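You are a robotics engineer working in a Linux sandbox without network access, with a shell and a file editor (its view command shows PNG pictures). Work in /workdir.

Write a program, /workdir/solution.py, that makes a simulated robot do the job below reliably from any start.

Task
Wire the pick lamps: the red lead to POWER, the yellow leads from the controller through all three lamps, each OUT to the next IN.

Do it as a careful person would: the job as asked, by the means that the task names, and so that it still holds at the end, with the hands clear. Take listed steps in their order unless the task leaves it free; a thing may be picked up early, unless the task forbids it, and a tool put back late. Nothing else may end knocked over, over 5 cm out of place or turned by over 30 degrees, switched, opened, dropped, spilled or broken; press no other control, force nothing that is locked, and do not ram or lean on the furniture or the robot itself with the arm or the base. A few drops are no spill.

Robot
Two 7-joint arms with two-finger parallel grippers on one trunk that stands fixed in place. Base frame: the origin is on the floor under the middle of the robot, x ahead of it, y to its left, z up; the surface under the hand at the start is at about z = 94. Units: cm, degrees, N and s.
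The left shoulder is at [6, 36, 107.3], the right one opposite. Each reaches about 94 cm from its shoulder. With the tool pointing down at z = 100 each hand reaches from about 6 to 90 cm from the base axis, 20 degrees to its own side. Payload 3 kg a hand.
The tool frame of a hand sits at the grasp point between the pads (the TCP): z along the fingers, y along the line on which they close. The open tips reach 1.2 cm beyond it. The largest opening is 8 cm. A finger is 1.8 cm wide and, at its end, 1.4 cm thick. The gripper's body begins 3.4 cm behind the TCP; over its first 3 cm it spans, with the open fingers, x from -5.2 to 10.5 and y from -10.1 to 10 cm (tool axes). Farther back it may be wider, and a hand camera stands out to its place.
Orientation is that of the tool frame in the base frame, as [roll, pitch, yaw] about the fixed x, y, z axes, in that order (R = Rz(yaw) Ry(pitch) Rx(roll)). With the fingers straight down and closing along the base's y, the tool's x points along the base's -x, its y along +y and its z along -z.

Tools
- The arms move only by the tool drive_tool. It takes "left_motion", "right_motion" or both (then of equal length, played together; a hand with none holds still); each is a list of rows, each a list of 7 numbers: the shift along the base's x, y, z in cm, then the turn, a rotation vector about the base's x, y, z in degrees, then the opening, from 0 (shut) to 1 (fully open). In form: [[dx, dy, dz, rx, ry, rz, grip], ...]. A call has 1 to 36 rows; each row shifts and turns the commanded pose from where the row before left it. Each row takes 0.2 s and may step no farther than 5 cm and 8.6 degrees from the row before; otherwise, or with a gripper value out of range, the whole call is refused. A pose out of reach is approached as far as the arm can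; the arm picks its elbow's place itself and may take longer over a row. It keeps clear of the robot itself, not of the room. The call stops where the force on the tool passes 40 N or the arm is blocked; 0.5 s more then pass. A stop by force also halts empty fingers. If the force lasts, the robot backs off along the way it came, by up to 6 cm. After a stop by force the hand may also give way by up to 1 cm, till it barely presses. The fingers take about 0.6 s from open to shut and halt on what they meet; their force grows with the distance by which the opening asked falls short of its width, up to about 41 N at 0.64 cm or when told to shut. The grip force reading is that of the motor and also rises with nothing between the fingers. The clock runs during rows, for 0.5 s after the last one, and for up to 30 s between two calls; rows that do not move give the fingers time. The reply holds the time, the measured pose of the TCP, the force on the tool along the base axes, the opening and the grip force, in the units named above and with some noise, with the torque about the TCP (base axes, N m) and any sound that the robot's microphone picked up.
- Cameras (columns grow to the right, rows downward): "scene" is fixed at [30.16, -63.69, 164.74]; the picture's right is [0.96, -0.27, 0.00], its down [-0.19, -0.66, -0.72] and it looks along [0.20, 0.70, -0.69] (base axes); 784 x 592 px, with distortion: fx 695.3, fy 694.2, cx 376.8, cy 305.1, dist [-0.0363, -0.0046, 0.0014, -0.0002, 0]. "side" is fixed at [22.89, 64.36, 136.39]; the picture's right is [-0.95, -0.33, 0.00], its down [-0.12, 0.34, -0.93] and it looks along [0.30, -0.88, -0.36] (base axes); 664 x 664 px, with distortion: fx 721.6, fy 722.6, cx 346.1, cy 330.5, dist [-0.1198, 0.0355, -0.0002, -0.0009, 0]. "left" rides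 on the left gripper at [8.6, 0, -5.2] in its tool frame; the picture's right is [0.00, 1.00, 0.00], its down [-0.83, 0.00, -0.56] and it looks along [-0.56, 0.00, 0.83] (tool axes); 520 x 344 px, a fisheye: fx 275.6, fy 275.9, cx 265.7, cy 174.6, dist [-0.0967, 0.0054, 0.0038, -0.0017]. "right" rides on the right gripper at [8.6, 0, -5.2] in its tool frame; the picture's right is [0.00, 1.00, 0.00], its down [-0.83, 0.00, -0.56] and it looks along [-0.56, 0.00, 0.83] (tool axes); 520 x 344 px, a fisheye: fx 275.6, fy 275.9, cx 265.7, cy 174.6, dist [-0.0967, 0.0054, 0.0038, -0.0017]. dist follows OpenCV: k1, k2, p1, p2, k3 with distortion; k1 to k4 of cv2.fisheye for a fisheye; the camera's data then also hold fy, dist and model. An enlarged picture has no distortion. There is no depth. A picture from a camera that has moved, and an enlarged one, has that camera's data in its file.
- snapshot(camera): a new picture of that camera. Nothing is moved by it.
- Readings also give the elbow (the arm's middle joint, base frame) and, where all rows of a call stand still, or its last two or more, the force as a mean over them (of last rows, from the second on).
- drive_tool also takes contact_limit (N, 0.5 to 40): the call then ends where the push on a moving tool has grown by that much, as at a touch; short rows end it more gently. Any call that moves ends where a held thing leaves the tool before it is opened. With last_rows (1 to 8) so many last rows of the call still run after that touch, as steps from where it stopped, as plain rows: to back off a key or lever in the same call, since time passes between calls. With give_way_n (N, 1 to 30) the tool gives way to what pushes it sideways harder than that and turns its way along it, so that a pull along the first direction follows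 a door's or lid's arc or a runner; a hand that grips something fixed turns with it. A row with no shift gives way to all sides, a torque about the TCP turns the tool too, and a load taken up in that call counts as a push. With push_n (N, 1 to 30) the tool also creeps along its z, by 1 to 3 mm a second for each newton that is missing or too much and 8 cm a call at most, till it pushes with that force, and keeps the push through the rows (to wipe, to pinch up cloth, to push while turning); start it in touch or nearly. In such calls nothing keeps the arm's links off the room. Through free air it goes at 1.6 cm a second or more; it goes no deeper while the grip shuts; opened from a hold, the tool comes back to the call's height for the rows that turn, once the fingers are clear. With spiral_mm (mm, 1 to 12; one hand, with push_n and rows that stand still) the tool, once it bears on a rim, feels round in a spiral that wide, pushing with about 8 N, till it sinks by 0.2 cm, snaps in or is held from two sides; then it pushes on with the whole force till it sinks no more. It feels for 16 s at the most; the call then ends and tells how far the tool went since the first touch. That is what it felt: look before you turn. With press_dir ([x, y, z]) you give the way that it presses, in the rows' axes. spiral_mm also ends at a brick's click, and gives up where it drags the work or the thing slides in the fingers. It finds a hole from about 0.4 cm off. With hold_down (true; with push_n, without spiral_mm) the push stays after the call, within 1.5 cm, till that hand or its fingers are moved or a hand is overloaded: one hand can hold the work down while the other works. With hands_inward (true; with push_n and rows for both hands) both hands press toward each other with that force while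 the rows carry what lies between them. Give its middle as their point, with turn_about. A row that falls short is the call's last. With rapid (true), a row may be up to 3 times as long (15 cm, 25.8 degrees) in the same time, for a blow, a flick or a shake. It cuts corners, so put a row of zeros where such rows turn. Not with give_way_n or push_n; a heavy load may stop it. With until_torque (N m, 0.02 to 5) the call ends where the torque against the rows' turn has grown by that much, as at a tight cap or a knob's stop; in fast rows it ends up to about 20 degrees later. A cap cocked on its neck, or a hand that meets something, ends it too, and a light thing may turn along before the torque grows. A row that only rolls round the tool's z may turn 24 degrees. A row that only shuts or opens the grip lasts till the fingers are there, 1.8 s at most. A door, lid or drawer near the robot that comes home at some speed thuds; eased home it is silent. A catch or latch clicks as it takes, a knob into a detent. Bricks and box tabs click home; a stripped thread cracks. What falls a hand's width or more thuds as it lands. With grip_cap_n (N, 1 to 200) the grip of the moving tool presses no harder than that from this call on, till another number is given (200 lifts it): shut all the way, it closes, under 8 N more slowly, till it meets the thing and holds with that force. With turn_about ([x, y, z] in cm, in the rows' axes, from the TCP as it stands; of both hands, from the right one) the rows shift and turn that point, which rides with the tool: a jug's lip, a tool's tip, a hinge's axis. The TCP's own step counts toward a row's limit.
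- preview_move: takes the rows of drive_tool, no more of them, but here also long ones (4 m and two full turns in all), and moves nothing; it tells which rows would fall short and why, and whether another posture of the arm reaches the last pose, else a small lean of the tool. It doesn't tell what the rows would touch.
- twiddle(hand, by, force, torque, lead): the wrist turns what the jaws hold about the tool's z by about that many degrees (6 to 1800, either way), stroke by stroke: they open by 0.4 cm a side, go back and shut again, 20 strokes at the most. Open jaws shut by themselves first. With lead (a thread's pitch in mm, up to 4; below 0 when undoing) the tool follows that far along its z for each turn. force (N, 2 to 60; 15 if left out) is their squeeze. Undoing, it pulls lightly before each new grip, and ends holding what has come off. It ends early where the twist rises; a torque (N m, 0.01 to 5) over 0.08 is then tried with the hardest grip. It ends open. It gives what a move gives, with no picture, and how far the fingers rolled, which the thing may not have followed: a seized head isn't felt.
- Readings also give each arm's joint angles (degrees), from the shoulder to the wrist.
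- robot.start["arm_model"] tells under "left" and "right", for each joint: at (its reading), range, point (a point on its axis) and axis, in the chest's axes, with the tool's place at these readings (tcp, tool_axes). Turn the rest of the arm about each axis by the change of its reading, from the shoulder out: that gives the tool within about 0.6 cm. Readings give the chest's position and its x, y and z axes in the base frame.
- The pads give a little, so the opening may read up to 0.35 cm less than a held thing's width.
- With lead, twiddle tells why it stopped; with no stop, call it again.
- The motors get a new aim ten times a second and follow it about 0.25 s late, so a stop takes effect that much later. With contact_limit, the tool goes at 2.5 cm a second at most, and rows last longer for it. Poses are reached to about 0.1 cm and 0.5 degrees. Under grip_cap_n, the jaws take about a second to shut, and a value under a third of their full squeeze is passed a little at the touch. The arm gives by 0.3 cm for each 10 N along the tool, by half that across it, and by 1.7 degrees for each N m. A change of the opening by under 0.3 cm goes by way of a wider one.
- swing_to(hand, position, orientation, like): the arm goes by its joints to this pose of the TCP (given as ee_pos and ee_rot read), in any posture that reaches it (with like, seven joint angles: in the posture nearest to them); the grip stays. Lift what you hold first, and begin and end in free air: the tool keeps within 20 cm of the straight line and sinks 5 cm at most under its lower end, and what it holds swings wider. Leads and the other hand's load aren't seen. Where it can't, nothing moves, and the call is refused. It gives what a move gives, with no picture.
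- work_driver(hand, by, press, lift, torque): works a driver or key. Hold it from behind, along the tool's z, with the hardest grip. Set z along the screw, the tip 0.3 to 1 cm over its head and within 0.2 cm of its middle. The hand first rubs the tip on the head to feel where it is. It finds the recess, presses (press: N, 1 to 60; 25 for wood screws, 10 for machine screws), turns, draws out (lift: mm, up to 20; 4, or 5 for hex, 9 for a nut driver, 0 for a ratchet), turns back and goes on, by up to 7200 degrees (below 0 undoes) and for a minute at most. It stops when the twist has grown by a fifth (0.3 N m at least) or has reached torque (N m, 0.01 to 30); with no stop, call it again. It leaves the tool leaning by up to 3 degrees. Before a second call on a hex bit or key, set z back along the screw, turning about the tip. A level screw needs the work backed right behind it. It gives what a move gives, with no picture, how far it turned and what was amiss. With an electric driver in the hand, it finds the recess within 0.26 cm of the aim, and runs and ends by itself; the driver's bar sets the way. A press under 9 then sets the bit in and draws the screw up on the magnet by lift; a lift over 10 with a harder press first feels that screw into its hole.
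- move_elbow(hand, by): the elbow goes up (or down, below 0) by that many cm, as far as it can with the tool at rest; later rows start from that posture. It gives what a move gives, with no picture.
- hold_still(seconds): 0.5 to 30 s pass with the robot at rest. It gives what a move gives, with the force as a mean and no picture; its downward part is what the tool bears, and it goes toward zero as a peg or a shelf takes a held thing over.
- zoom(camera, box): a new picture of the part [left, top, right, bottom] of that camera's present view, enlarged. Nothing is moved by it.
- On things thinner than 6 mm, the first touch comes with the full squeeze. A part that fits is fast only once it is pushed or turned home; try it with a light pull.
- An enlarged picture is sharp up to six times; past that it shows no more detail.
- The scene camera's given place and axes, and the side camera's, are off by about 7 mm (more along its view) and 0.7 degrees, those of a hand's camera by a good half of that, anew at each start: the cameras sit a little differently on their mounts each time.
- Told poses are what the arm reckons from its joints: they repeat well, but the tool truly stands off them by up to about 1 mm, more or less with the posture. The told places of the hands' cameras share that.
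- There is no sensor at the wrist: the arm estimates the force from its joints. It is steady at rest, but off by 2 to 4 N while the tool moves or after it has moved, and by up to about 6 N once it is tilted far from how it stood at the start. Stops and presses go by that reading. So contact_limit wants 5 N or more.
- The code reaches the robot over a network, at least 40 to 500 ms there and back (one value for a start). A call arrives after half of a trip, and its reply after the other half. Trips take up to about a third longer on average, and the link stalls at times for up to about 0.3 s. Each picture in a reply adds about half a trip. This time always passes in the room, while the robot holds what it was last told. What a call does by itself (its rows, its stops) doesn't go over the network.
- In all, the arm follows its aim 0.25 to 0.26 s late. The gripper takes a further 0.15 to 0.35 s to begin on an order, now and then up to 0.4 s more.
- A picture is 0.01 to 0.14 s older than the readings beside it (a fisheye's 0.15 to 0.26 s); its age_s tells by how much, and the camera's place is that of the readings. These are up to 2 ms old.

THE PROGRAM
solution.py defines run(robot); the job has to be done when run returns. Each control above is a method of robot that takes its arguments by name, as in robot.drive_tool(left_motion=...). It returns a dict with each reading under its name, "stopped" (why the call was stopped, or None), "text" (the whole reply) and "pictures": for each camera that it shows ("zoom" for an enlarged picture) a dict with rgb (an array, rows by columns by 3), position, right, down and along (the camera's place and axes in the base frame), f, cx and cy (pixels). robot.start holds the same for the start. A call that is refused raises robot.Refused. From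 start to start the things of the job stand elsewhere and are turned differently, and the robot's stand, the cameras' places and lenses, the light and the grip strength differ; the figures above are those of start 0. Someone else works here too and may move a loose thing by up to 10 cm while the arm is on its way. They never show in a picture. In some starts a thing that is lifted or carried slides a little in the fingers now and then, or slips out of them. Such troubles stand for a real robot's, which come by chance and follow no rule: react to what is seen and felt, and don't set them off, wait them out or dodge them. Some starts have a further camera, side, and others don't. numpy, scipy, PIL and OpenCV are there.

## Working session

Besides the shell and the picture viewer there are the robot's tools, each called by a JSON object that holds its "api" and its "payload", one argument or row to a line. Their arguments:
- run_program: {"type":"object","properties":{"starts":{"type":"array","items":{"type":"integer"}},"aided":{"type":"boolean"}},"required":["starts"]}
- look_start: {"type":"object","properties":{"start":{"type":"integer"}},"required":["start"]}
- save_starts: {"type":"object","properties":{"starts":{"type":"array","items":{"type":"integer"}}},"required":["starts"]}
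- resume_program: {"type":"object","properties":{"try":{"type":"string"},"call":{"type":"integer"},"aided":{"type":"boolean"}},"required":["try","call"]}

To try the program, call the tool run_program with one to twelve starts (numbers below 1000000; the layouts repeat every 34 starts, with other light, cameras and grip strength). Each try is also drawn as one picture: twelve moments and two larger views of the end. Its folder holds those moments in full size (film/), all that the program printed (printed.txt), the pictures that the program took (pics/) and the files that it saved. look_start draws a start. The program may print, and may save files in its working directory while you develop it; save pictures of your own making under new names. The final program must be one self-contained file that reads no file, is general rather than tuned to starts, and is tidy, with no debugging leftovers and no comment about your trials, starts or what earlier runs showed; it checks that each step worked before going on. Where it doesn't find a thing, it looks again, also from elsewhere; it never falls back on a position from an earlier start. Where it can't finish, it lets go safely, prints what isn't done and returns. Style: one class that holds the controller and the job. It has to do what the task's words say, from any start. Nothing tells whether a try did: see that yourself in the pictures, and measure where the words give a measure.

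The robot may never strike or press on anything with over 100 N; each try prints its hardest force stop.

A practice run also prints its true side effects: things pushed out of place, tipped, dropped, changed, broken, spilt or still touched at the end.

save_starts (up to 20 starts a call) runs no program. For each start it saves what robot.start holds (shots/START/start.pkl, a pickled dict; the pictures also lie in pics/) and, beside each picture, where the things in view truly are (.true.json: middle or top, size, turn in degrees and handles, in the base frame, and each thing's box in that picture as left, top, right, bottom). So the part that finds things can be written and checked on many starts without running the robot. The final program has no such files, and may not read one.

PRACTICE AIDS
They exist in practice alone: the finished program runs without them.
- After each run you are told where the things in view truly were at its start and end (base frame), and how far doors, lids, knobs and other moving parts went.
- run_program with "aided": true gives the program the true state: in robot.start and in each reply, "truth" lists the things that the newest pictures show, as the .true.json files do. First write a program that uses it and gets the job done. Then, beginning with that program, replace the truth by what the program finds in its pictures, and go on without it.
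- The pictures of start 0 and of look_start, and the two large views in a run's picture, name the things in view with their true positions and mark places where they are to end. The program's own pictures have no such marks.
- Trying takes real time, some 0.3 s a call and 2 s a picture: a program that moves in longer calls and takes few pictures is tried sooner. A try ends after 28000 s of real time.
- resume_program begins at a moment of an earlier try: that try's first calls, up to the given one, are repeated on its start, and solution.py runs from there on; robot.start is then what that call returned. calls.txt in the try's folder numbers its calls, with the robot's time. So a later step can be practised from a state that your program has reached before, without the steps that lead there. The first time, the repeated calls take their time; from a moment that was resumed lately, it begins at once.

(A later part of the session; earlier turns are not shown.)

```bash
cd /workdir && sed -n 860,1400p job.py
```

```text
    def before_row(self, back, y, z):
        """The place that far in front of the boxes' face."""
        row = self.row
        face = row.sockets[0] + row.left * (y - row.sockets[0][1]) / row.left[1]
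        return np.r_[(face - back * row.inward)[:2], z]

    @staticmethod
    def setback(reason):
        print(f"Trying again: {reason}.")
        return False

    # ---- finding things

    def find_row(self):
        """Find the sockets roughly, from the start's pictures or else from other places."""
        self.row = search_row([make_view(self.robot.start["pictures"][hand]) for hand in SIDE])
        for self.hand in SIDE:
            self.park()
        for x, y, tilt in ((44, 10, 10), (50, 0, 10), (38, 0, 0), (50, 20, 20)):
            if self.row is not None:
                break
            views = []
            for self.hand in SIDE:
                self.move(np.array([x, y * SIDE[self.hand], TRAVEL_HEIGHT]), tool_axes(tilt, 0), rest=2)
                views.append(self.look())
                self.park()
            self.row = search_row(views)
        return self.row is not None

    def calibrate(self):
        """Measure the row, and how this hand's camera is mounted, by the sockets' rings."""
        self.mount = np.zeros(6)
        sightings = []
        for aside in (8, 2, 14):
            middle = self.row.sockets[3][1] + aside * SIDE[self.hand]
            self.move(self.before_row(16, middle, TRAVEL_HEIGHT - 6), tool_axes(0, self.row.yaw))
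            for back, y, z, tilt, yaw in RING_VIEWS:
                self.move(self.before_row(back, middle + y, BENCH + z),
                          tool_axes(tilt, self.row.yaw + yaw), rest=2)
                view = self.look()
                pixels = ring_pixels(view, self.row)
                if pixels:
                    sightings.append((view, pixels))
            self.move(self.before_row(16, middle, TRAVEL_HEIGHT - 6), tool_axes(0, self.row.yaw))
            if sum(len(pixels) >= 2 for _, pixels in sightings) >= len(RING_VIEWS):
                row, mount, miss = adjust_row(self.row, sightings)
                if miss < 1.5:
                    self.calibration[self.hand] = row, mount
                    return

    def use(self, hand):
        """Make this the working hand, with the other one out of its way."""
        if hand != self.hand:
            self.park()
            self.hand = hand
        if hand not in self.calibration:
            self.calibrate()
        if hand in self.calibration:
            self.row, self.mount = self.calibration[hand]
        return hand in self.calibration

    def survey(self, y, attempt):
        """The plugs and cables around y, from two views that differ with each attempt."""
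        back, aside, height = SURVEY_PLACES[attempt % len(SURVEY_PLACES)]
        side = SIDE[self.hand]
        inner = side * max(side * y - 8, -CROSS_REACH) + aside
        here = self.pose()[0]
        views = []
        for place in sorted((inner, inner + 16 * side), key=lambda place: abs(place - here[1])):
            self.move(self.before_row(back, place, height), tool_axes(-14, self.row.yaw), rest=2)
            views.append(without_fingers(self.look()))
        return find_plugs(views, self.row)

    # ---- holding a plug

    def holding(self):
        return abs(self.sensed("opening") - 2 * BODY[1]) < 0.3

    def held_plug(self):
        """The held plug in the base frame."""
        position, axes = self.pose()
        return make_plug(self.held.colour, position + axes @ self.held.centre, axes @ self.held.axes)

    def pose_for(self, centre):
        """The hand's pose that puts the held plug there, its pin square to the boxes."""
        axes = self.row.axes @ self.held.axes.T
        return centre - axes @ self.held.centre, axes

    def carry(self, centre, **options):
        return self.move(*self.pose_for(centre), **options) and self.holding()

    def look_at_held(self):
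        """Measure how the plug sits in the jaws. Gives the view, or None if it is not seen."""
        view = self.look(JAWS_BOX)
        plug = fit_held_plug(view, self.held_plug())
        if plug is None:
            return None
        position, axes = self.pose()
        self.held = make_plug(plug.colour, (plug.centre - position) @ axes, axes.T @ plug.axes)
        return view

    def let_go(self, opening=OPEN):
        """Open the jaws and draw the hand up and off."""
        self.set_jaws(opening)
        self.held = None
        self.drive(7 * UP - 0.7 * self.row.inward, step=2.5)

    def put_down(self):
        """Lay the held plug on the bench, a little way out from the boxes."""
        if self.holding():
            place = self.before_row(8, self.held_plug().centre[1], BENCH + BODY[2] + 0.1)
            self.carry(place + 2 * UP, step=2.0)
            self.carry(place, step=0.5, contact_limit=7)
        self.let_go()

    def close_on(self, grasp):
        """From just above, lower the open jaws to a hold and shut them, unless they touch."""
        self.touched = True
        self.opening[self.hand] = grasp.opening
        if self.move(grasp.position + 3.5 * UP, grasp.axes, step=2.0):
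            self.move(grasp.position, grasp.axes, step=0.5, contact_limit=8)
        if np.linalg.norm(self.sensed("ee_pos") - grasp.position) > 0.35:
            self.let_go(grasp.opening)
            return self.setback("the fingers came down on something")
        self.set_jaws(0.0)
        return True

    def take(self, plug, plugs):
        """Close the jaws on a plug, after a last look at it from just above."""
        grasp = plan_grasp(plug, plugs, self.row)
        self.opening[self.hand] = grasp.opening
        if grasp.cost > BLOCKED or not self.move(grasp.position + HOVER * UP, grasp.axes, rest=2):
            return self.setback("the hand could not get above the plug")
        seen = fit_plug([without_fingers(self.look())], plug, (0.6, 0.6, 0.08, 3.0, 3.0, 8.0))
        if seen.support < 0.45:
            return self.setback("the plug is not where it was seen")
        plug.centre, plug.axes = seen.centre, seen.axes
        grasp = plan_grasp(plug, plugs, self.row)
        if grasp.cost > BLOCKED:
            return self.setback("there is no room for the fingers")
        if not self.close_on(grasp):
            return False
        if not self.holding():
            self.let_go(grasp.opening)
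            return self.setback("the jaws did not close on a plug")
        level = tool_axes(grasp.tilt, 0).T
        self.held = make_plug(plug.colour, level @ [grasp.ahead, 0, -grasp.below], level)
        return True

    def draw_out(self, plug, plugs, socket):
        """Pull a plug that cannot be taken into the open by its cable."""
        tug = plan_tug(plug, plugs, self.row)
        self.opening[self.hand] = tug.opening
        if tug.cost > BLOCKED or not self.move(tug.position + HOVER * UP, tug.axes):
            return self.setback("the hand could not get above the cable")
        if not self.close_on(tug):
            return False
        caught = self.sensed("opening") > 0.1
        if caught:
            self.move(*plan_drag(plug, plugs, self.row, socket, tug), step=0.5, contact_limit=7)
        self.let_go(tug.opening)
        return caught or self.setback("the jaws did not close on the cable")

    # ---- plugging

    def find_hole(self, socket):
        """Hold the plug low before the socket, and see both in one picture. Gives the hole."""
        row = self.row
        for low, back in ((1.1, 2.2), (1.3, 3.0), (1.3, 4.5)):
            stance = row.sockets[socket] - (BODY[0] + PIN + back) * row.inward - low * UP
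            if not self.carry(stance, step=1.5, rest=2):
                return None
            view = self.look_at_held()
            if view is None:
                continue
            hole = match_socket(view, row, row.sockets[socket], 1.5 * HOLE_RADIUS, 0.5)
            if hole is not None:
                hole = centre_circle(view, row, hole, HOLE_RADIUS, 0.13)
            if hole is not None and np.linalg.norm(turn_between(self.held_plug().axes, row.axes)) < 5:
                return hole
        return None if view is None else row.sockets[socket]

    def push_home(self, home):
        """Push the plug in. True if it is heard to snap in, or else is felt to be at its full depth."""
        inward = self.row.inward
        short = (home - self.held_plug().centre) @ inward
        for force in (16, 24):
            self.drive((short + 1.2) * inward, step=0.15, contact_limit=force)
            if self.heard("snap"):
                return True
            short = (home - self.held_plug().centre) @ inward
            if short > 0.7 * PIN or not self.holding():
                return False
        return short < 0.15 and self.look_at_held() is not None and np.linalg.norm(
            home - self.held_plug().centre) < 0.35

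    def plug_in(self, socket):
        """Carry the held plug to a socket, seat it there and let go."""
        row = self.row
        high = row.sockets[socket][2] + 2
        before = row.sockets[socket] - (BODY[0] + PIN + 2.2) * row.inward
        taken_at = self.pose()
        lifted = self.drive((high - self.held_plug().centre[2]) * UP, step=1.5)
        if self.heard("pop"):
            self.move(*taken_at, step=0.5, contact_limit=7)
            self.let_go(4.2)
            return self.setback("lifting the plug pulled another one out")
        if lifted:
            self.carry(np.r_[before[:2], high], step=2.5)
        for _ in range(3):
            hole = self.find_hole(socket) if self.holding() else None
            if hole is None:
                break
            home = hole - BODY[0] * row.inward
            if room_at_boxes(row, *self.pose_for(home), 2 * BODY[1]) < 0:
                break
            if self.carry(home - (PIN + 0.5) * row.inward, step=0.7) and self.push_home(home):
                self.let_go()
                return True
            if self.holding():
                self.setback("the plug did not go home")
                self.drive(-2.0 * row.inward, step=0.7)
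        reason = "could not be aimed as it was held" if self.holding() else "slipped out of the fingers"
        self.put_down()
        return self.setback(f"the plug {reason}")

    def unplug(self, plug, plugs):
        """Pull a plug out of its socket and lay it down."""
        if not self.take(plug, plugs):
            return False
        self.drive(-2.5 * self.row.inward, step=0.5)
        self.put_down()
        return True

    # ---- the job

    def connect(self, ends, plugs):
        """Seat one of these (plug, socket) pairs, or else make room for the first."""
        if not ends:
            return self.setback("the next plug is not to be seen")
        for plug, socket in ends:
            if self.misses < 2 and plan_grasp(plug, plugs, self.row).cost < BLOCKED:
                self.misses = 0 if self.take(plug, plugs) else self.misses + 1
                return self.misses == 0 and self.plug_in(socket)
        self.misses = 0
        plug, socket = ends[0]
        return self.draw_out(plug, plugs, socket)

    def wire(self, colour, sockets):
        """Work on one link until it is seen to be whole. False if that does not come about."""
        y = self.row.sockets[list(sockets), 1].mean()
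        hands = sorted((hand for hand in SIDE if SIDE[hand] * y > -CROSS_REACH),
                       key=lambda hand: -SIDE[hand] * y)
        setbacks = doubts = 0
        for _ in range(TRIES_PER_LINK):
            if not self.use(hands[setbacks // 6 % len(hands)]):
                setbacks += 3
                continue
            plugs = self.survey(y, setbacks)
            seated = [plug for plug in plugs if plug.socket in sockets]
            wrong = misplaced_plug(plugs, sockets)
            if wrong is None and len(seated) < len(sockets):
                doubts = 0
                setbacks += not self.connect(next_ends(plugs, colour, sockets), plugs)
            elif wrong is None and (colour == "red" or seated[0].mate is seated[1] or doubts >= 2):
                return True
            elif doubts >= 2:
                doubts = 0
                setbacks += not self.unplug(wrong, plugs)
            else:
                doubts += 1
                setbacks += 1
        return False

    def do_job(self):
        """Make the links in their order, and go over them again until none needs a touch."""
        if not self.find_row():
            return ["the sockets were not found"]
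        for _ in range(ROUNDS):
            self.touched = False
            undone = [sockets for colour, sockets in LINKS if not self.wire(colour, sockets)]
            if not self.touched:
                break
        return ["no lead at " + " and ".join(SOCKET_NAMES[socket] for socket in sockets)
                for sockets in undone]

    def run(self):
        try:
            undone = self.do_job()
        except self.robot.Refused as refusal:
            undone = [f"the wiring was broken off, as a call was refused ({refusal})"]
            if self.held is not None:
                self.put_down()
        self.park()
        print("Not done: " + "; ".join(undone) + "." if undone else "The pick lamps are wired.")


def run(robot):
    LampWiring(robot).run()
```

```bash
cd /workdir && cat dev.py && cat solution.py && ls
```

```text
"""Development wrapper: logs every call and keeps the replies for replay."""
import sys,os,pickle,time,shutil,traceback,numpy as np
sys.path.insert(0,'/workdir')
def plain(r):
    d={k:v for k,v in r.items() if k!='pictures'}
    d['pictures']={c:dict(p) for c,p in r.get('pictures',{}).items() if c in('left','right','zoom')}
    return d
class Proxy:
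    def __init__(s,robot):
        s.r=robot; s.start=robot.start; s.Refused=robot.Refused; s.n=0
        s.f=open('replies.pkl','wb'); pickle.dump(('start',{},plain(robot.start)),s.f); s.t=time.process_time()
    def __getattr__(s,name):
        def call(**kw):
            cpu=time.process_time()-s.t
            s.n+=1
            try: r=getattr(s.r,name)(**kw)
            except s.Refused as e:
                print(f'#{s.n} {name} REFUSED {e}'); raise
            pickle.dump((name,kw,plain(r)),s.f); s.f.flush()
            who=sys._getframe(1)
            while who.f_code.co_name in('drive','move','look','set_jaws','carry'): who=who.f_back
            who=who.f_code.co_name
            if name=='drive_tool':
                h='left' if 'left_motion' in kw else 'right'; rows=np.array(kw[h+'_motion'])
                o={k:v for k,v in kw.items() if 'motion' not in k}
                print(f"#{s.n} {who} {h[0]} d{rows[:,:3].sum(0).round(2).tolist()} {o or ''}-> {r[h+'_ee_pos']} {r[h+'_ee_rot']} F{r[h+'_ft_force']} op {r[h+'_opening']} t{r['clock']}"+(f" STOP {'touch' if 'as was asked' in r['stopped'] else r['stopped'][:150]}" if r['stopped'] else '')+(f' cpu {cpu:.1f}' if cpu>1 else ''))
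                extra=[l for l in r['text'].split('\n') if not l.startswith(('left','right','chest','clock','stopped in','stops so far')) and l.strip()]
                extra=[l for l in extra if 'stopped in' not in l]
                if extra: print('     TEXT',' | '.join(extra)[:400])
            else: print(f"#{s.n} {who} {name} {kw}"+(f' cpu {cpu:.1f}' if cpu>1 else ''))
            s.t=time.process_time()
            return r
        return call
def load(d):
    out=[]
    with open(d+'/replies.pkl','rb') as f:
        while True:
            try: out.append(pickle.load(f))
            except EOFError: return out
class Replay:
    class Refused(Exception): pass
    def __init__(s,d): s.log=load(d); s.start=s.log[0][2]; s.n=0
    def __getattr__(s,name):
        def call(**kw):
            s.n+=1
            if s.n>=len(s.log): raise EOFError('end of the recording')
            if s.log[s.n][0]!=name: raise EOFError(f'call {s.n}: {name} instead of {s.log[s.n][0]}')
            return s.log[s.n][2]
        return call
def run(robot,fn):
    out=sys.stdout; sys.stdout=open('log.txt','w',buffering=1); shutil.copy('/workdir/job.py','job_used.py')
    t=time.time()
    global KEEP
    import copy
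    proxy=Proxy(robot); ev=open('events.pkl','wb')
    def KEEP(name,r,a):
        j=sys._getframe(2).f_locals.get('self')
        args=a[1:] if name!='plan_grasp' else a
        pickle.dump((name,proxy.n,r,args,getattr(j,'mount',None),getattr(j,'row',None)),ev); ev.flush()
    try: fn(proxy)
    except Exception:
        traceback.print_exc(file=sys.stdout); print('CRASH',file=out)
    print('wall',round(time.time()-t)); sys.stdout.close(); sys.stdout=out
    L=open('log.txt').read().split('\n')
    print(' | '.join(l.replace('Trying again: ','') for l in L if l.startswith(('Trying','Not done','The pick','wall'))),'calls',proxy.n)

def desc(p,plugs=()):
    import job
    e=job.Rotation.from_matrix(p.axes).as_euler('ZYX',degrees=True)
    m=next((i for i,o in enumerate(plugs) if o is p.mate),None)
    return f"{p.colour[0]} {p.centre.round(2).tolist()} ypr {e.round(1).tolist()} s{p.support:.2f}"+(f" sock {p.socket} gap {p.gap:.2f}" if p.socket is not None else "")+(f" mate {m} ${getattr(p,'price',0):.1f}" if m is not None else "")+(f" boot {p.boot:.2f}" if hasattr(p,'boot') else '')
KEEP=None
def spy(hook=None):
    import job
    if hasattr(job,'_spied'): return
    job._spied=True
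    def wrapf(owner,name,show):
        f=getattr(owner,name)
        def g(*a,**k):
            r=f(*a,**k); show(r,*a,**k)
            if hook: hook(name,r,a,sys._getframe(1).f_code.co_name)
            if KEEP is not None and name in('find_plugs','fit_held_plug','plan_grasp'): KEEP(name,r,a)
            return r
        setattr(owner,name,g)
    def plugs(r,*a):
        for i,p in enumerate(r): print('     P',i,desc(p,r))
    wrapf(job,'find_plugs',plugs)
    wrapf(job,'adjust_row',lambda r,*a:print('     ROW',r[0].sockets[0].round(2),round(r[0].yaw,2),r[1].round(2),round(r[2],2)))
    wrapf(job,'fit_held_plug',lambda r,v,e:print('     HELD',None if r is None else desc(r)+f' vs expected {((r.centre-e.centre)@e.axes).round(2).tolist()}'))
    wrapf(job,'plan_grasp',lambda r,p,*a,**k:print('     GRASP',desc(p),f'-> cost {r.cost:.1f} yaw {job.heading(r.axes[:,1])-90:.0f} open {r.opening} ahead {r.ahead:.2f} below {r.below:.2f}'))
    wrapf(job,'plan_tug',lambda r,p,*a,**k:print('     TUG',desc(p),f'-> cost {r.cost:.1f} at {r.position.round(2).tolist()} pt {r.point} yaw {job.heading(r.axes[:,1])-90:.0f} spin {r.spin:.0f} turn {r.turn:.0f} open {r.opening}'))
    wrapf(job.LampWiring,'find_hole',lambda r,s,k:print('     HOLE',k,None if r is None else (r-s.row.sockets[k]).round(2).tolist()))
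    wrapf(job.LampWiring,'push_home',lambda r,s,h:print('     HOME',r,(h-s.held_plug().centre).round(2).tolist()))
def events(d,kind=None):
    out=[]
    with open(d+'/events.pkl','rb') as f:
        while True:
            try: out.append(pickle.load(f))
            except EOFError: return [e for e in out if kind in(None,e[0])]
def pic(log,n): return list(log[n][2]['pictures'].values())[0]
def pics_before(log,n,k): return [pic(log,i) for i in range(1,n+1) if log[i][0] in('snapshot','zoom')][-k:]
import sys
sys.path.insert(0,'/workdir')
import dev, job
def run(robot):
    dev.spy(); dev.run(robot,job.run)
__pycache__
dev.py
job.py
job_v0.py
job_v1.py
lg.sh
lib.py
m1.py
m2.py
m3.py
m4.py
montage.py
pics
runs
shots
solution.py
start0
t1.py
t10.py
t11.py
t12.py
t13.py
t14.py
t15.py
t16.py
t2.py
t3.py
t4.py
t5.py
t6.py
t7.py
t8.py
t9.py
v
```

{"api": "run_program", "payload": {
  "starts": [2,1,3,4,5,6]
}}

```text
start 2: the program ran to its end; ended at 332 s after 199 calls; force stops 0; side effects: none; picture: runs/014_start2/film.png
truly, at the start (base frame, cm): red lead middle [45.8, 26.5, 94.4]; red plug middle [49.8, 21.0, 94.8], turned -88.0 degrees; yellow lead middle [41.1, 15.7, 94.3]; yellow plug middle [50.2, 17.0, 94.8], turned -107.0 degrees; yellow plug middle [47.8, 9.4, 94.8], turned -107.0 degrees; yellow lead middle [40.7, -1.9, 94.5]; yellow plug middle [49.3, 1.5, 94.8], turned -94.0 degrees; yellow plug middle [48.8, -6.5, 94.9], turned -94.0 degrees; yellow lead middle [46.5, -6.4, 94.3]; yellow plug middle [55.8, -6.1, 94.8], turned -114.0 degrees; yellow plug middle [52.5, -13.4, 94.8], turned -114.0 degrees; terminal power switch middle [63.0, -34.0, 115.8], turned to 30.0 degrees (shut -30.0, open 30.0); dish lid middle [76.0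, -15.8, 111.6], turned -90.0 degrees; pumpkin slice middle [75.8, -15.6, 108.5], turned -90.0 degrees; long dish middle [76.0, -15.6, 108.7], turned -90.0 degrees; next order key middle [63.5, -42.5, 116.2], slid to -0.0 (shut 0.0, open 0.3)
truly, at the end (base frame, cm): red lead middle [49.1, 24.6, 95.0]; red plug middle [57.7, 21.2, 97.5], turned -89.0 degrees; yellow lead middle [49.4, 11.4, 96.7]; yellow plug middle [57.8, 14.8, 97.6], turned -90.0 degrees; yellow plug middle [57.8, 7.9, 97.6], turned -90.0 degrees; yellow lead middle [49.5, -1.9, 96.6]; yellow plug middle [57.8, 1.5, 97.6], turned -90.0 degrees; yellow plug middle [57.8, -5.4, 97.6], turned -90.0 degrees; yellow lead middle [49.5, -15.2, 96.5]; yellow plug middle [57.8, -11.8, 97.6], turned -90.0 degrees; yellow plug middle [57.8, -18.7, 97.6], turned -90.0 degrees; next order key middle [63.5, -42.5, 116.2], slid to -0.0 (shut 0.0, open 0.3); terminal power switch middle [63.0, -34.0, 115.8], turned to 30.0 degrees (shut -30.0, open 30.0); cancel key middle [63.5, -49.0, 116.2], slid to -0.0 (shut 0.0, open 0.3); long dish middle [76.0, -45.0, 127.8], turned -90.0 degrees; dish lid middle [76.0, -45.2, 109.7], turned -90.0 degrees
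truly, parts that move: terminal power switch turns from -30 (shut) to 30 (open) degrees: 30 at the start, 30 to 30 on the way, 30 at the end; next order key slides from 0 (shut) to 3 (open) mm: -0 at the start, -0 to -0 on the way, -0 at the end; cancel key slides from 0 (shut) to 3 (open) mm: -0 at the start, -0 to -0 on the way, -0 at the end; top tool drawer unit drawer slides from 0 (shut) to 480 (open) mm: 0 at the start, 0 to 0 on the way, 0 at the end; second tool drawer unit drawer slides from 0 (shut) to 480 (open) mm: 0 at the start, 0 to 0 on the way, 0 at the end
The pick lamps are wired. | wall 769 calls 199

start 1: the program ran to its end; ended at 324 s after 188 calls; force stops 0; side effects: none; picture: runs/014_start1/film.png
truly, at the start (base frame, cm): red lead middle [51.4, 21.1, 94.4]; red plug middle [56.6, 15.9, 94.8], turned -88.0 degrees; yellow lead middle [48.6, 8.9, 94.3]; yellow plug middle [57.0, 12.7, 94.8], turned -91.0 degrees; yellow plug middle [56.8, 4.7, 94.8], turned -91.0 degrees; yellow lead middle [43.6, -9.9, 94.3]; yellow plug middle [50.4, -3.7, 94.8], turned -73.0 degrees; yellow plug middle [52.7, -11.4, 94.8], turned -73.0 degrees; yellow lead middle [50.0, -20.2, 94.3]; yellow plug middle [58.9, -17.8, 94.8], turned -101.0 degrees; yellow plug middle [57.4, -25.6, 94.8], turned -101.0 degrees; terminal power switch middle [68.0, -39.0, 115.8], turned to 30.0 degrees (shut -30.0, open 30.0); next order key middle [68.5, -47.5, 116.2], slid to -0.0 (shut 0.0, open 0.3); cancel key middle [68.5, -54.0, 116.2], slid to -0.0 (shut 0.0, open 0.3); dish lid middle [81.0, -20.8, 111.6], turned -90.0 degrees; pumpkin slice middle [80.8, -20.6, 108.5], turned -90.0 degrees
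truly, at the end (base frame, cm): red lead middle [54.1, 19.6, 95.1]; red plug middle [62.8, 16.2, 97.6], turned -90.0 degrees; yellow lead middle [54.5, 6.3, 96.6]; yellow plug middle [62.8, 9.8, 97.6], turned -90.0 degrees; yellow plug middle [62.8, 2.9, 97.6], turned -90.0 degrees; yellow lead middle [54.5, -6.9, 96.6]; yellow plug middle [62.8, -3.5, 97.6], turned -90.0 degrees; yellow plug middle [62.8, -10.4, 97.6], turned -90.0 degrees; yellow lead middle [54.5, -20.2, 96.7]; yellow plug middle [62.8, -16.8, 97.6], turned -90.0 degrees; yellow plug middle [62.8, -23.7, 97.6], turned -90.0 degrees; terminal power switch middle [68.0, -39.0, 115.8], turned to 30.0 degrees (shut -30.0, open 30.0); next order key middle [68.5, -47.5, 116.2], slid to -0.0 (shut 0.0, open 0.3)
truly, parts that move: terminal power switch turns from -30 (shut) to 30 (open) degrees: 30 at the start, 30 to 30 on the way, 30 at the end; next order key slides from 0 (shut) to 3 (open) mm: -0 at the start, -0 to -0 on the way, -0 at the end; cancel key slides from 0 (shut) to 3 (open) mm: -0 at the start, -0 to -0 on the way, -0 at the end; top tool drawer unit drawer slides from 0 (shut) to 480 (open) mm: 0 at the start, 0 to 0 on the way, 0 at the end; second tool drawer unit drawer slides from 0 (shut) to 480 (open) mm: 0 at the start, 0 to 0 on the way, 0 at the end
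The pick lamps are wired. | wall 687 calls 188

start 3: the program ran to its end; ended at 321 s after 190 calls; force stops 0; side effects: none; picture: runs/014_start3/film.png
truly, at the start (base frame, cm): red lead middle [57.2, 25.5, 94.4]; red plug middle [63.9, 21.0, 94.8], turned -90.0 degrees; yellow lead middle [51.0, 13.1, 94.3]; yellow plug middle [59.0, 17.6, 94.8], turned -86.0 degrees; yellow plug middle [59.5, 9.6, 94.8], turned -86.0 degrees; yellow lead middle [51.0, -3.7, 94.3]; yellow plug middle [59.4, 0.1, 94.8], turned -91.0 degrees; yellow plug middle [59.2, -7.9, 94.8], turned -91.0 degrees; yellow lead middle [44.4, -19.6, 94.3]; yellow plug middle [49.7, -12.0, 94.8], turned -61.0 degrees; yellow plug middle [53.6, -19.0, 94.8], turned -61.0 degrees; terminal power switch middle [73.0, -34.0, 115.8], turned to 30.0 degrees (shut -30.0, open 30.0); next order key middle [73.5, -42.5, 116.2], slid to -0.0 (shut 0.0, open 0.3); dish lid middle [86.0, -15.8, 111.6], turned -90.0 degrees
truly, at the end (base frame, cm): red lead middle [59.1, 24.5, 95.1]; red plug middle [67.8, 21.2, 97.6], turned -90.0 degrees; yellow lead middle [59.5, 11.3, 96.7]; yellow plug middle [67.8, 14.8, 97.6], turned -90.0 degrees; yellow plug middle [67.8, 7.9, 97.6], turned -90.0 degrees; yellow lead middle [59.4, -2.0, 96.7]; yellow plug middle [67.8, 1.5, 97.6], turned -90.0 degrees; yellow plug middle [67.8, -5.4, 97.6], turned -90.0 degrees; yellow lead middle [59.4, -15.1, 96.8]; yellow plug middle [67.8, -11.8, 97.6], turned -91.0 degrees; yellow plug middle [67.8, -18.7, 97.7], turned -90.0 degrees; next order key middle [73.5, -42.5, 116.2], slid to -0.0 (shut 0.0, open 0.3); terminal power switch middle [73.0, -34.0, 115.8], turned to 30.0 degrees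 (shut -30.0, open 30.0); cancel key middle [73.5, -49.0, 116.2], slid to -0.0 (shut 0.0, open 0.3)
truly, parts that move: terminal power switch turns from -30 (shut) to 30 (open) degrees: 30 at the start, 30 to 30 on the way, 30 at the end; next order key slides from 0 (shut) to 3 (open) mm: -0 at the start, -0 to -0 on the way, -0 at the end; cancel key slides from 0 (shut) to 3 (open) mm: -0 at the start, -0 to -0 on the way, -0 at the end; top tool drawer unit drawer slides from 0 (shut) to 480 (open) mm: 0 at the start, 0 to 0 on the way, 0 at the end; second tool drawer unit drawer slides from 0 (shut) to 480 (open) mm: 0 at the start, 0 to 0 on the way, 0 at the end
The pick lamps are wired. | wall 730 calls 190

start 4: the program ran to its end; ended at 348 s after 196 calls; force stops 0; side effects: none; picture: runs/014_start4/film.png
truly, at the start (base frame, cm): red lead middle [52.2, 25.4, 94.4]; red plug middle [58.7, 20.8, 94.8], turned -89.0 degrees; yellow lead middle [47.7, 13.5, 94.3]; yellow plug middle [56.6, 16.1, 94.8], turned -99.0 degrees; yellow plug middle [55.3, 8.2, 94.8], turned -99.0 degrees; yellow lead middle [48.8, -3.2, 94.3]; yellow plug middle [56.6, 1.8, 94.8], turned -83.0 degrees; yellow plug middle [57.6, -6.2, 94.8], turned -83.0 degrees; yellow lead middle [41.5, -11.2, 94.3]; yellow plug middle [50.7, -10.2, 94.8], turned -110.0 degrees; yellow plug middle [48.0, -17.8, 94.8], turned -110.0 degrees; terminal power switch middle [68.0, -34.0, 115.8], turned to 30.0 degrees (shut -30.0, open 30.0); dish lid middle [81.0, -15.8, 111.6], turned -90.0 degrees; pumpkin slice middle [80.8, -15.6, 108.5], turned -90.0 degrees; long dish middle [81.0, -15.6, 108.7], turned -90.0 degrees; next order key middle [68.5,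 -42.5, 116.2], slid to -0.0 (shut 0.0, open 0.3)
truly, at the end (base frame, cm): red lead middle [54.1, 24.5, 95.2]; red plug middle [62.8, 21.2, 97.6], turned -90.0 degrees; yellow lead middle [54.5, 11.4, 96.7]; yellow plug middle [62.8, 14.8, 97.6], turned -90.0 degrees; yellow plug middle [62.8, 7.9, 97.6], turned -90.0 degrees; yellow lead middle [54.4, -1.9, 96.8]; yellow plug middle [62.8, 1.5, 97.6], turned -90.0 degrees; yellow plug middle [62.8, -5.4, 97.7], turned -90.0 degrees; yellow lead middle [54.5, -15.2, 96.6]; yellow plug middle [62.8, -11.8, 97.6], turned -90.0 degrees; yellow plug middle [62.8, -18.7, 97.6], turned -90.0 degrees; next order key middle [68.5, -42.5, 116.2], slid to -0.0 (shut 0.0, open 0.3); terminal power switch middle [68.0, -34.0, 115.8], turned to 30.0 degrees (shut -30.0, open 30.0); cancel key middle [68.5, -49.0, 116.2], slid to -0.0 (shut 0.0, open 0.3)
truly, parts that move: terminal power switch turns from -30 (shut) to 30 (open) degrees: 30 at the start, 30 to 30 on the way, 30 at the end; next order key slides from 0 (shut) to 3 (open) mm: -0 at the start, -0 to -0 on the way, -0 at the end; cancel key slides from 0 (shut) to 3 (open) mm: -0 at the start, -0 to -0 on the way, -0 at the end; top tool drawer unit drawer slides from 0 (shut) to 480 (open) mm: 0 at the start, 0 to 0 on the way, 0 at the end; second tool drawer unit drawer slides from 0 (shut) to 480 (open) mm: 0 at the start, 0 to 0 on the way, 0 at the end
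the plug could not be aimed as it was held. | The pick lamps are wired. | wall 778 calls 196

start 5: the program ran to its end; ended at 295 s after 181 calls; force stops 0; side effects: none; picture: runs/014_start5/film.png
truly, at the start (base frame, cm): red lead middle [47.0, 15.7, 94.4]; red plug middle [53.2, 10.5, 94.8], turned -93.0 degrees; yellow lead middle [43.6, 2.6, 94.3]; yellow plug middle [52.3, 5.8, 94.8], turned -95.0 degrees; yellow plug middle [51.6, -2.2, 94.8], turned -95.0 degrees; yellow lead middle [39.6, -13.8, 94.3]; yellow plug middle [47.4, -8.8, 94.8], turned -84.0 degrees; yellow plug middle [48.3, -16.8, 94.8], turned -83.0 degrees; yellow lead middle [41.8, -24.1, 94.3]; yellow plug middle [51.0, -22.6, 94.8], turned -107.0 degrees; yellow plug middle [48.7, -30.3, 94.8], turned -107.0 degrees; terminal power switch middle [63.0, -44.0, 115.8], turned to 30.0 degrees (shut -30.0, open 30.0); next order key middle [63.4, -52.5, 116.2], slid to -0.0 (shut 0.0, open 0.3); cancel key middle [63.4, -59.0, 116.2], slid to -0.0 (shut 0.0, open 0.3); dish lid middle [76.0, -55.2, 130.7], turned -90.0 degrees; dish lid middle [76.0, -25.8, 111.6], turned -90.0 degrees
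truly, at the end (base frame, cm): red lead middle [49.1, 14.5, 95.2]; red plug middle [57.8, 11.2, 97.6], turned -90.0 degrees; yellow lead middle [49.5, 1.3, 96.5]; yellow plug middle [57.8, 4.8, 97.6], turned -90.0 degrees; yellow plug middle [57.8, -2.1, 97.6], turned -90.0 degrees; yellow lead middle [49.4, -11.9, 96.6]; yellow plug middle [57.8, -8.5, 97.6], turned -90.0 degrees; yellow plug middle [57.8, -15.4, 97.6], turned -90.0 degrees; yellow lead middle [49.5, -25.2, 96.6]; yellow plug middle [57.8, -21.8, 97.6], turned -90.0 degrees; yellow plug middle [57.8, -28.7, 97.6], turned -90.0 degrees; terminal power switch middle [63.0, -44.0, 115.8], turned to 30.0 degrees (shut -30.0, open 30.0); next order key middle [63.4, -52.5, 116.2], slid to -0.0 (shut 0.0, open 0.3); cancel key middle [63.4, -59.0, 116.2], slid to -0.0 (shut 0.0, open 0.3); long dish middle [76.0, -55.0, 127.8], turned -90.0 degrees; dish lid middle [76.0, -55.2, 130.7], turned -90.0 degrees
truly, parts that move: terminal power switch turns from -30 (shut) to 30 (open) degrees: 30 at the start, 30 to 30 on the way, 30 at the end; next order key slides from 0 (shut) to 3 (open) mm: -0 at the start, -0 to -0 on the way, -0 at the end; cancel key slides from 0 (shut) to 3 (open) mm: -0 at the start, -0 to -0 on the way, -0 at the end; top tool drawer unit drawer slides from 0 (shut) to 480 (open) mm: 0 at the start, 0 to 0 on the way, 0 at the end; second tool drawer unit drawer slides from 0 (shut) to 480 (open) mm: 0 at the start, 0 to 0 on the way, 0 at the end
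The pick lamps are wired. | wall 678 calls 181

start 6: the program ran to its end; ended at 304 s after 187 calls; force stops 0; side effects: none; picture: runs/014_start6/film.png
truly, at the start (base frame, cm): red lead middle [60.8, 30.8, 94.4]; red plug middle [64.9, 25.3, 94.8], turned -84.0 degrees; yellow lead middle [56.4, 17.2, 94.3]; yellow plug middle [64.8, 21.0, 94.8], turned -91.0 degrees; yellow plug middle [64.6, 13.0, 94.8], turned -91.0 degrees; yellow lead middle [52.5, 1.9, 94.3]; yellow plug middle [60.3, 6.9, 94.8], turned -83.0 degrees; yellow plug middle [61.3, -1.0, 94.8], turned -83.0 degrees; yellow lead middle [60.3, -7.9, 94.3]; yellow plug middle [69.4, -9.4, 94.8], turned -125.0 degrees; yellow plug middle [64.8, -16.0, 94.8], turned -125.0 degrees; terminal power switch middle [78.0, -29.0, 115.8], turned to 30.0 degrees (shut -30.0, open 30.0); next order key middle [78.5, -37.5, 116.2], slid to -0.0 (shut 0.0, open 0.3); dish lid middle [91.0, -10.8, 111.6], turned -90.0 degrees; cancel key middle [78.5, -44.0, 116.2], slid to -0.0 (shut 0.0, open 0.3); pumpkin slice middle [90.8, -10.6, 108.5], turned -90.0 degrees
truly, at the end (base frame, cm): red lead middle [64.0, 29.8, 95.3]; red plug middle [72.8, 26.2, 97.6], turned -90.0 degrees; yellow lead middle [64.5, 16.4, 96.6]; yellow plug middle [72.8, 19.8, 97.6], turned -90.0 degrees; yellow plug middle [72.8, 12.9, 97.6], turned -91.0 degrees; yellow lead middle [64.5, 3.0, 96.6]; yellow plug middle [72.8, 6.5, 97.6], turned -90.0 degrees; yellow plug middle [72.8, -0.4, 97.6], turned -90.0 degrees; yellow lead middle [64.5, -10.2, 96.6]; yellow plug middle [72.8, -6.8, 97.6], turned -90.0 degrees; yellow plug middle [72.8, -13.7, 97.6], turned -90.0 degrees; cancel key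 middle [78.5, -44.0, 116.2], slid to -0.0 (shut 0.0, open 0.3); next order key middle [78.5, -37.5, 116.2], slid to -0.0 (shut 0.0, open 0.3); terminal power switch middle [78.0, -29.0, 115.8], turned to 30.0 degrees (shut -30.0, open 30.0)
truly, parts that move: terminal power switch turns from -30 (shut) to 30 (open) degrees: 30 at the start, 30 to 30 on the way, 30 at the end; next order key slides from 0 (shut) to 3 (open) mm: -0 at the start, -0 to -0 on the way, -0 at the end; cancel key slides from 0 (shut) to 3 (open) mm: -0 at the start, -0 to -0 on the way, -0 at the end; top tool drawer unit drawer slides from 0 (shut) to 480 (open) mm: 0 at the start, 0 to 0 on the way, 0 at the end; second tool drawer unit drawer slides from 0 (shut) to 480 (open) mm: 0 at the start, 0 to 0 on the way, 0 at the end
The pick lamps are wired. | wall 659 calls 187
```

View /workdir/runs/014_start2/film.png

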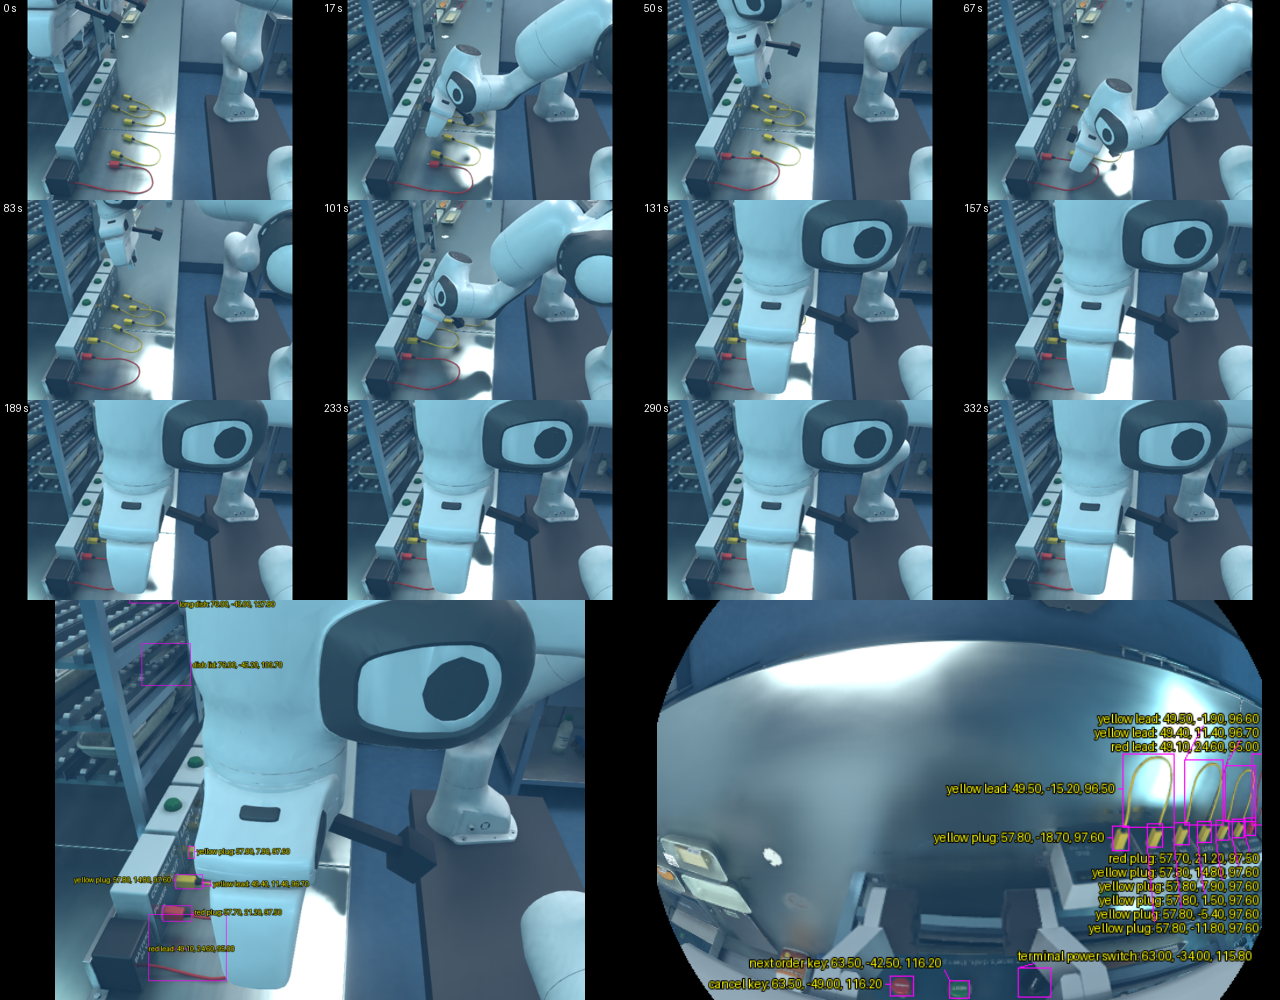

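```bash
cd /workdir && cat lg.sh; grep -n "Trying" runs/014_start4/log.txt; n=$(grep -n "Trying" runs/014_start4/log.txt | head -1 | cut -d: -f1); sed -n "$((n-45)),$((n+12))p" runs/014_start4/log.txt | cut -c1-230
```

```text
#!/bin/bash
# lg.sh dir from to : compact log between two call numbers
awk -v a=$2 -v b=$3 '/^#/{n=substr($1,2)+0} n>=a && n<=b' runs/$1/log.txt | grep -v " snapshot \| zoom " | sed "s/'contact_limit'/lim/; s/, /,/g; s/ STOP stopped in row \([0-9]*\) ([a-z]* hand):/ STOP/; s/the force on the tool changed by as much.*/touch/" | cut -c1-170
275:Trying again: the plug could not be aimed as it was held.
     GRASP y [50.76, -10.21, 94.77] ypr [-20.3, -0.1, 0.1] s0.93 -> cost 0.0 yaw -20 open 2.8 ahead 0.85 below 1.05
#129 close_on r d[-0.12, -0.02, -3.05] -> [50.02, -9.87, 99.41] [179.5, 26.5, 159.2] F[-1.0, -1.1, 0.8] op 2.82 t224.2
#130 close_on r d[-0.06, -0.05, -3.59] {'contact_limit': 8}-> [49.94, -9.98, 95.79] [-179.9, 26.0, 159.9] F[-1.1, -2.0, 1.4] op 2.82 t226.5
#131 close_on r d[0.0, 0.0, 0.0] -> [49.95, -10.0, 95.79] [-179.9, 26.0, 159.9] F[-1.1, -2.1, 1.7] op 1.52 t228.0
#132 plug_in r d[0.0, 0.0, 4.86] -> [49.91, -9.98, 100.66] [-179.9, 26.1, 159.9] F[-0.4, -1.8, 0.0] op 1.52 t229.5
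#133 plug_in r d[9.01, -1.73, -0.01] -> [58.95, -11.62, 100.64] [-179.6, 25.6, -179.9] F[-0.3, -0.7, 2.0] op 1.52 t231.0
#134 find_hole r d[-0.03, -0.09, -3.09] -> [58.89, -11.76, 97.53] [179.9, 25.8, 179.8] F[-0.3, -1.4, 1.0] op 1.52 t232.7
#135 look_at_held zoom {'camera': 'right', 'box': [195, 204, 335, 344]}
     HELD y [60.02, -11.74, 96.49] ypr [-0.1, -0.5, 0.0] s0.73 boot 1.00 vs expected [0.29, 0.02, 0.01]
     HOLE 5 [-0.0, 0.02, 0.01]
#136 plug_in r d[1.45, 0.05, 1.13] -> [60.28, -11.71, 98.67] [179.8, 25.7, -179.8] F[-0.7, -1.8, 0.6] op 1.52 t234.9
#137 push_home r d[2.75, 0.0, 0.0] {'contact_limit': 16}-> [61.99, -11.74, 98.62] [179.9, 25.6, 180.0] F[-2.6, -2.5, 0.5] op 1.52 t238.7 STOP touch
     TEXT heard: snap
     HOME True [-0.15, 0.03, 0.04]
#138 let_go r d[0.0, 0.0, 0.0] -> [62.0, -11.72, 98.65] [179.9, 25.6, 180.0] F[-1.1, -1.8, 1.1] op 2.82 t240.2
#139 let_go r d[-0.7, -0.0, 7.0] -> [61.38, -11.73, 105.61] [179.9, 25.6, 180.0] F[0.3, -1.1, 0.0] op 2.82 t241.6
#140 survey r d[-9.92, 4.57, 14.39] -> [51.44, -7.23, 120.09] [179.8, -13.8, -179.7] F[0.2, -0.5, -0.6] op 2.82 t243.9
#141 survey snapshot {'camera': 'right'}
#142 survey r d[0.03, -15.93, -0.09] -> [51.41, -23.08, 120.0] [-179.9, -14.0, -180.0] F[-0.5, 0.1, -0.9] op 2.82 t246.0
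#143 survey snapshot {'camera': 'right'}
     P 0 r [62.83, 21.43, 97.62] ypr [0.1, 0.2, -0.0] s0.88 sock 0 gap 0.12
     P 1 y [62.95, 15.01, 97.61] ypr [1.1, 0.3, -0.0] s0.89 sock 1 gap 0.01 mate 2 $10.9
     P 2 y [62.99, 8.04, 97.6] ypr [0.8, 0.2, 0.2] s0.89 sock 2 gap -0.03 mate 1 $10.9
     P 3 y [62.93, 1.63, 97.6] ypr [0.8, 0.4, 0.6] s0.85 sock 3 gap 0.04 mate 4 $5.3
     P 4 y [62.96, -5.28, 97.6] ypr [0.7, 0.5, 0.9] s0.89 sock 4 gap 0.00 mate 3 $5.3
     P 5 y [62.93, -11.72, 97.6] ypr [-0.9, -0.2, -0.7] s0.88 sock 5 gap 0.03 mate 6 $2.5
     P 6 y [52.7, -24.4, 94.79] ypr [-59.6, -0.0, -0.3] s0.72 mate 5 $2.5
     GRASP y [52.7, -24.4, 94.79] ypr [-59.6, -0.0, -0.3] s0.72 -> cost 0.5 yaw -52 open 2.8 ahead 0.85 below 1.05
     GRASP y [52.7, -24.4, 94.79] ypr [-59.6, -0.0, -0.3] s0.72 -> cost 0.5 yaw -52 open 2.8 ahead 0.85 below 1.05
#144 take r d[0.86, -0.58, -17.66] -> [52.4, -23.66, 102.38] [179.8, 25.9, 128.1] F[-0.3, -1.8, 0.8] op 2.82 t252.4 cpu 3.1
#145 take snapshot {'camera': 'right'}
     GRASP y [52.65, -24.63, 94.76] ypr [-56.5, 1.8, -0.0] s0.72 -> cost 0.4 yaw -48 open 2.8 ahead 0.85 below 1.05
#146 close_on r d[-0.22, -0.27, -3.07] -> [52.12, -23.82, 99.29] [-179.9, 24.2, 131.5] F[0.8, -0.9, 0.5] op 2.82 t254.2
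#147 close_on r d[0.06, -0.11, -3.48] {'contact_limit': 8}-> [52.24, -24.0, 95.77] [-179.9, 24.2, 131.4] F[-0.3, -1.5, 0.0] op 2.82 t256.3
#148 close_on r d[0.0, 0.0, 0.0] -> [52.23, -24.0, 95.77] [-179.9, 24.2, 131.4] F[-0.2, -1.5, 0.3] op 1.53 t257.8
#149 plug_in r d[0.0, 0.0, 4.91] -> [52.19, -24.02, 100.68] [-180.0, 24.2, 131.5] F[0.0, -1.8, -0.2] op 1.53 t259.3
#150 plug_in r d[6.73, 5.41, -0.03] -> [59.0, -18.53, 100.82] [179.8, 26.1, -179.8] F[-1.1, -0.3, 1.6] op 1.52 t261.4
#151 find_hole r d[-0.08, -0.08, -3.27] -> [58.82, -18.72, 97.41] [179.9, 26.0, -179.9] F[-0.3, -0.8, 0.5] op 1.52 t263.2
#152 look_at_held zoom {'camera': 'right', 'box': [195, 204, 335, 344]}
     HELD y [59.66, -18.71, 96.41] ypr [0.1, -4.4, 0.2] s0.77 boot 0.90 vs expected [-0.01, 0.01, 0.05]
     HOLE 6 [-0.0, 0.01, -0.02]
#153 put_down r d[-3.11, 0.0, 0.55] -> [55.73, -18.72, 97.94] [-179.5, 21.6, -179.8] F[-0.1, -1.6, 0.3] op 1.52 t265.3
#154 put_down r d[-0.02, 0.0, -1.98] {'contact_limit': 7}-> [55.7, -18.72, 95.95] [179.9, 21.3, 179.9] F[-0.3, 0.0, 1.5] op 1.52 t267.1
#155 let_go r d[0.0, 0.0, 0.0] -> [55.68, -18.7, 95.96] [179.9, 21.3, 179.9] F[-0.2, 0.1, 1.4] op 2.82 t268.5
#156 let_go r d[-0.7, -0.0, 7.0] -> [55.04, -18.72, 102.95] [179.9, 21.3, 179.8] F[-0.5, -1.9, 0.3] op 2.82 t269.9
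Trying again: the plug could not be aimed as it was held.
#157 survey r d[-0.57, 0.56, 13.05] -> [54.51, -18.11, 116.01] [-179.8, -14.0, -179.7] F[-0.6, -0.4, -0.2] op 2.82 t272.1
#158 survey snapshot {'camera': 'right'}
#159 survey r d[-0.05, 15.95, -0.01] -> [54.39, -2.16, 115.98] [-179.9, -14.0, 179.9] F[-0.3, -0.9, -0.5] op 2.82 t274.4
#160 survey snapshot {'camera': 'right'}
     P 0 r [62.85, 21.44, 97.61] ypr [-0.0, 0.3, -0.0] s0.90 sock 0 gap 0.11
     P 1 y [62.88, 15.01, 97.61] ypr [0.7, 0.3, 0.1] s0.87 sock 1 gap 0.08 mate 2 $6.2
     P 2 y [62.87, 8.05, 97.6] ypr [1.4, 0.4, 1.0] s0.87 sock 2 gap 0.09 mate 1 $6.2
     P 3 y [62.9, 1.64, 97.59] ypr [1.1, 0.4, 1.1] s0.88 sock 3 gap 0.07 mate 4 $5.5
     P 4 y [62.88, -5.27, 97.59] ypr [-1.1, 0.1, -0.5] s0.86 sock 4 gap 0.08 mate 3 $5.5
     P 5 y [62.91, -11.68, 97.56] ypr [-0.2, 0.1, 0.3] s0.83 sock 5 gap 0.05 mate 6 $3.2
     P 6 y [58.51, -20.16, 94.77] ypr [-18.7, -0.1, 1.9] s0.63 mate 5 $3.2
     GRASP y [58.51, -20.16, 94.77] ypr [-18.7, -0.1, 1.9] s0.63 -> cost 0.0 yaw -19 open 2.8 ahead 0.85 below 1.05
```

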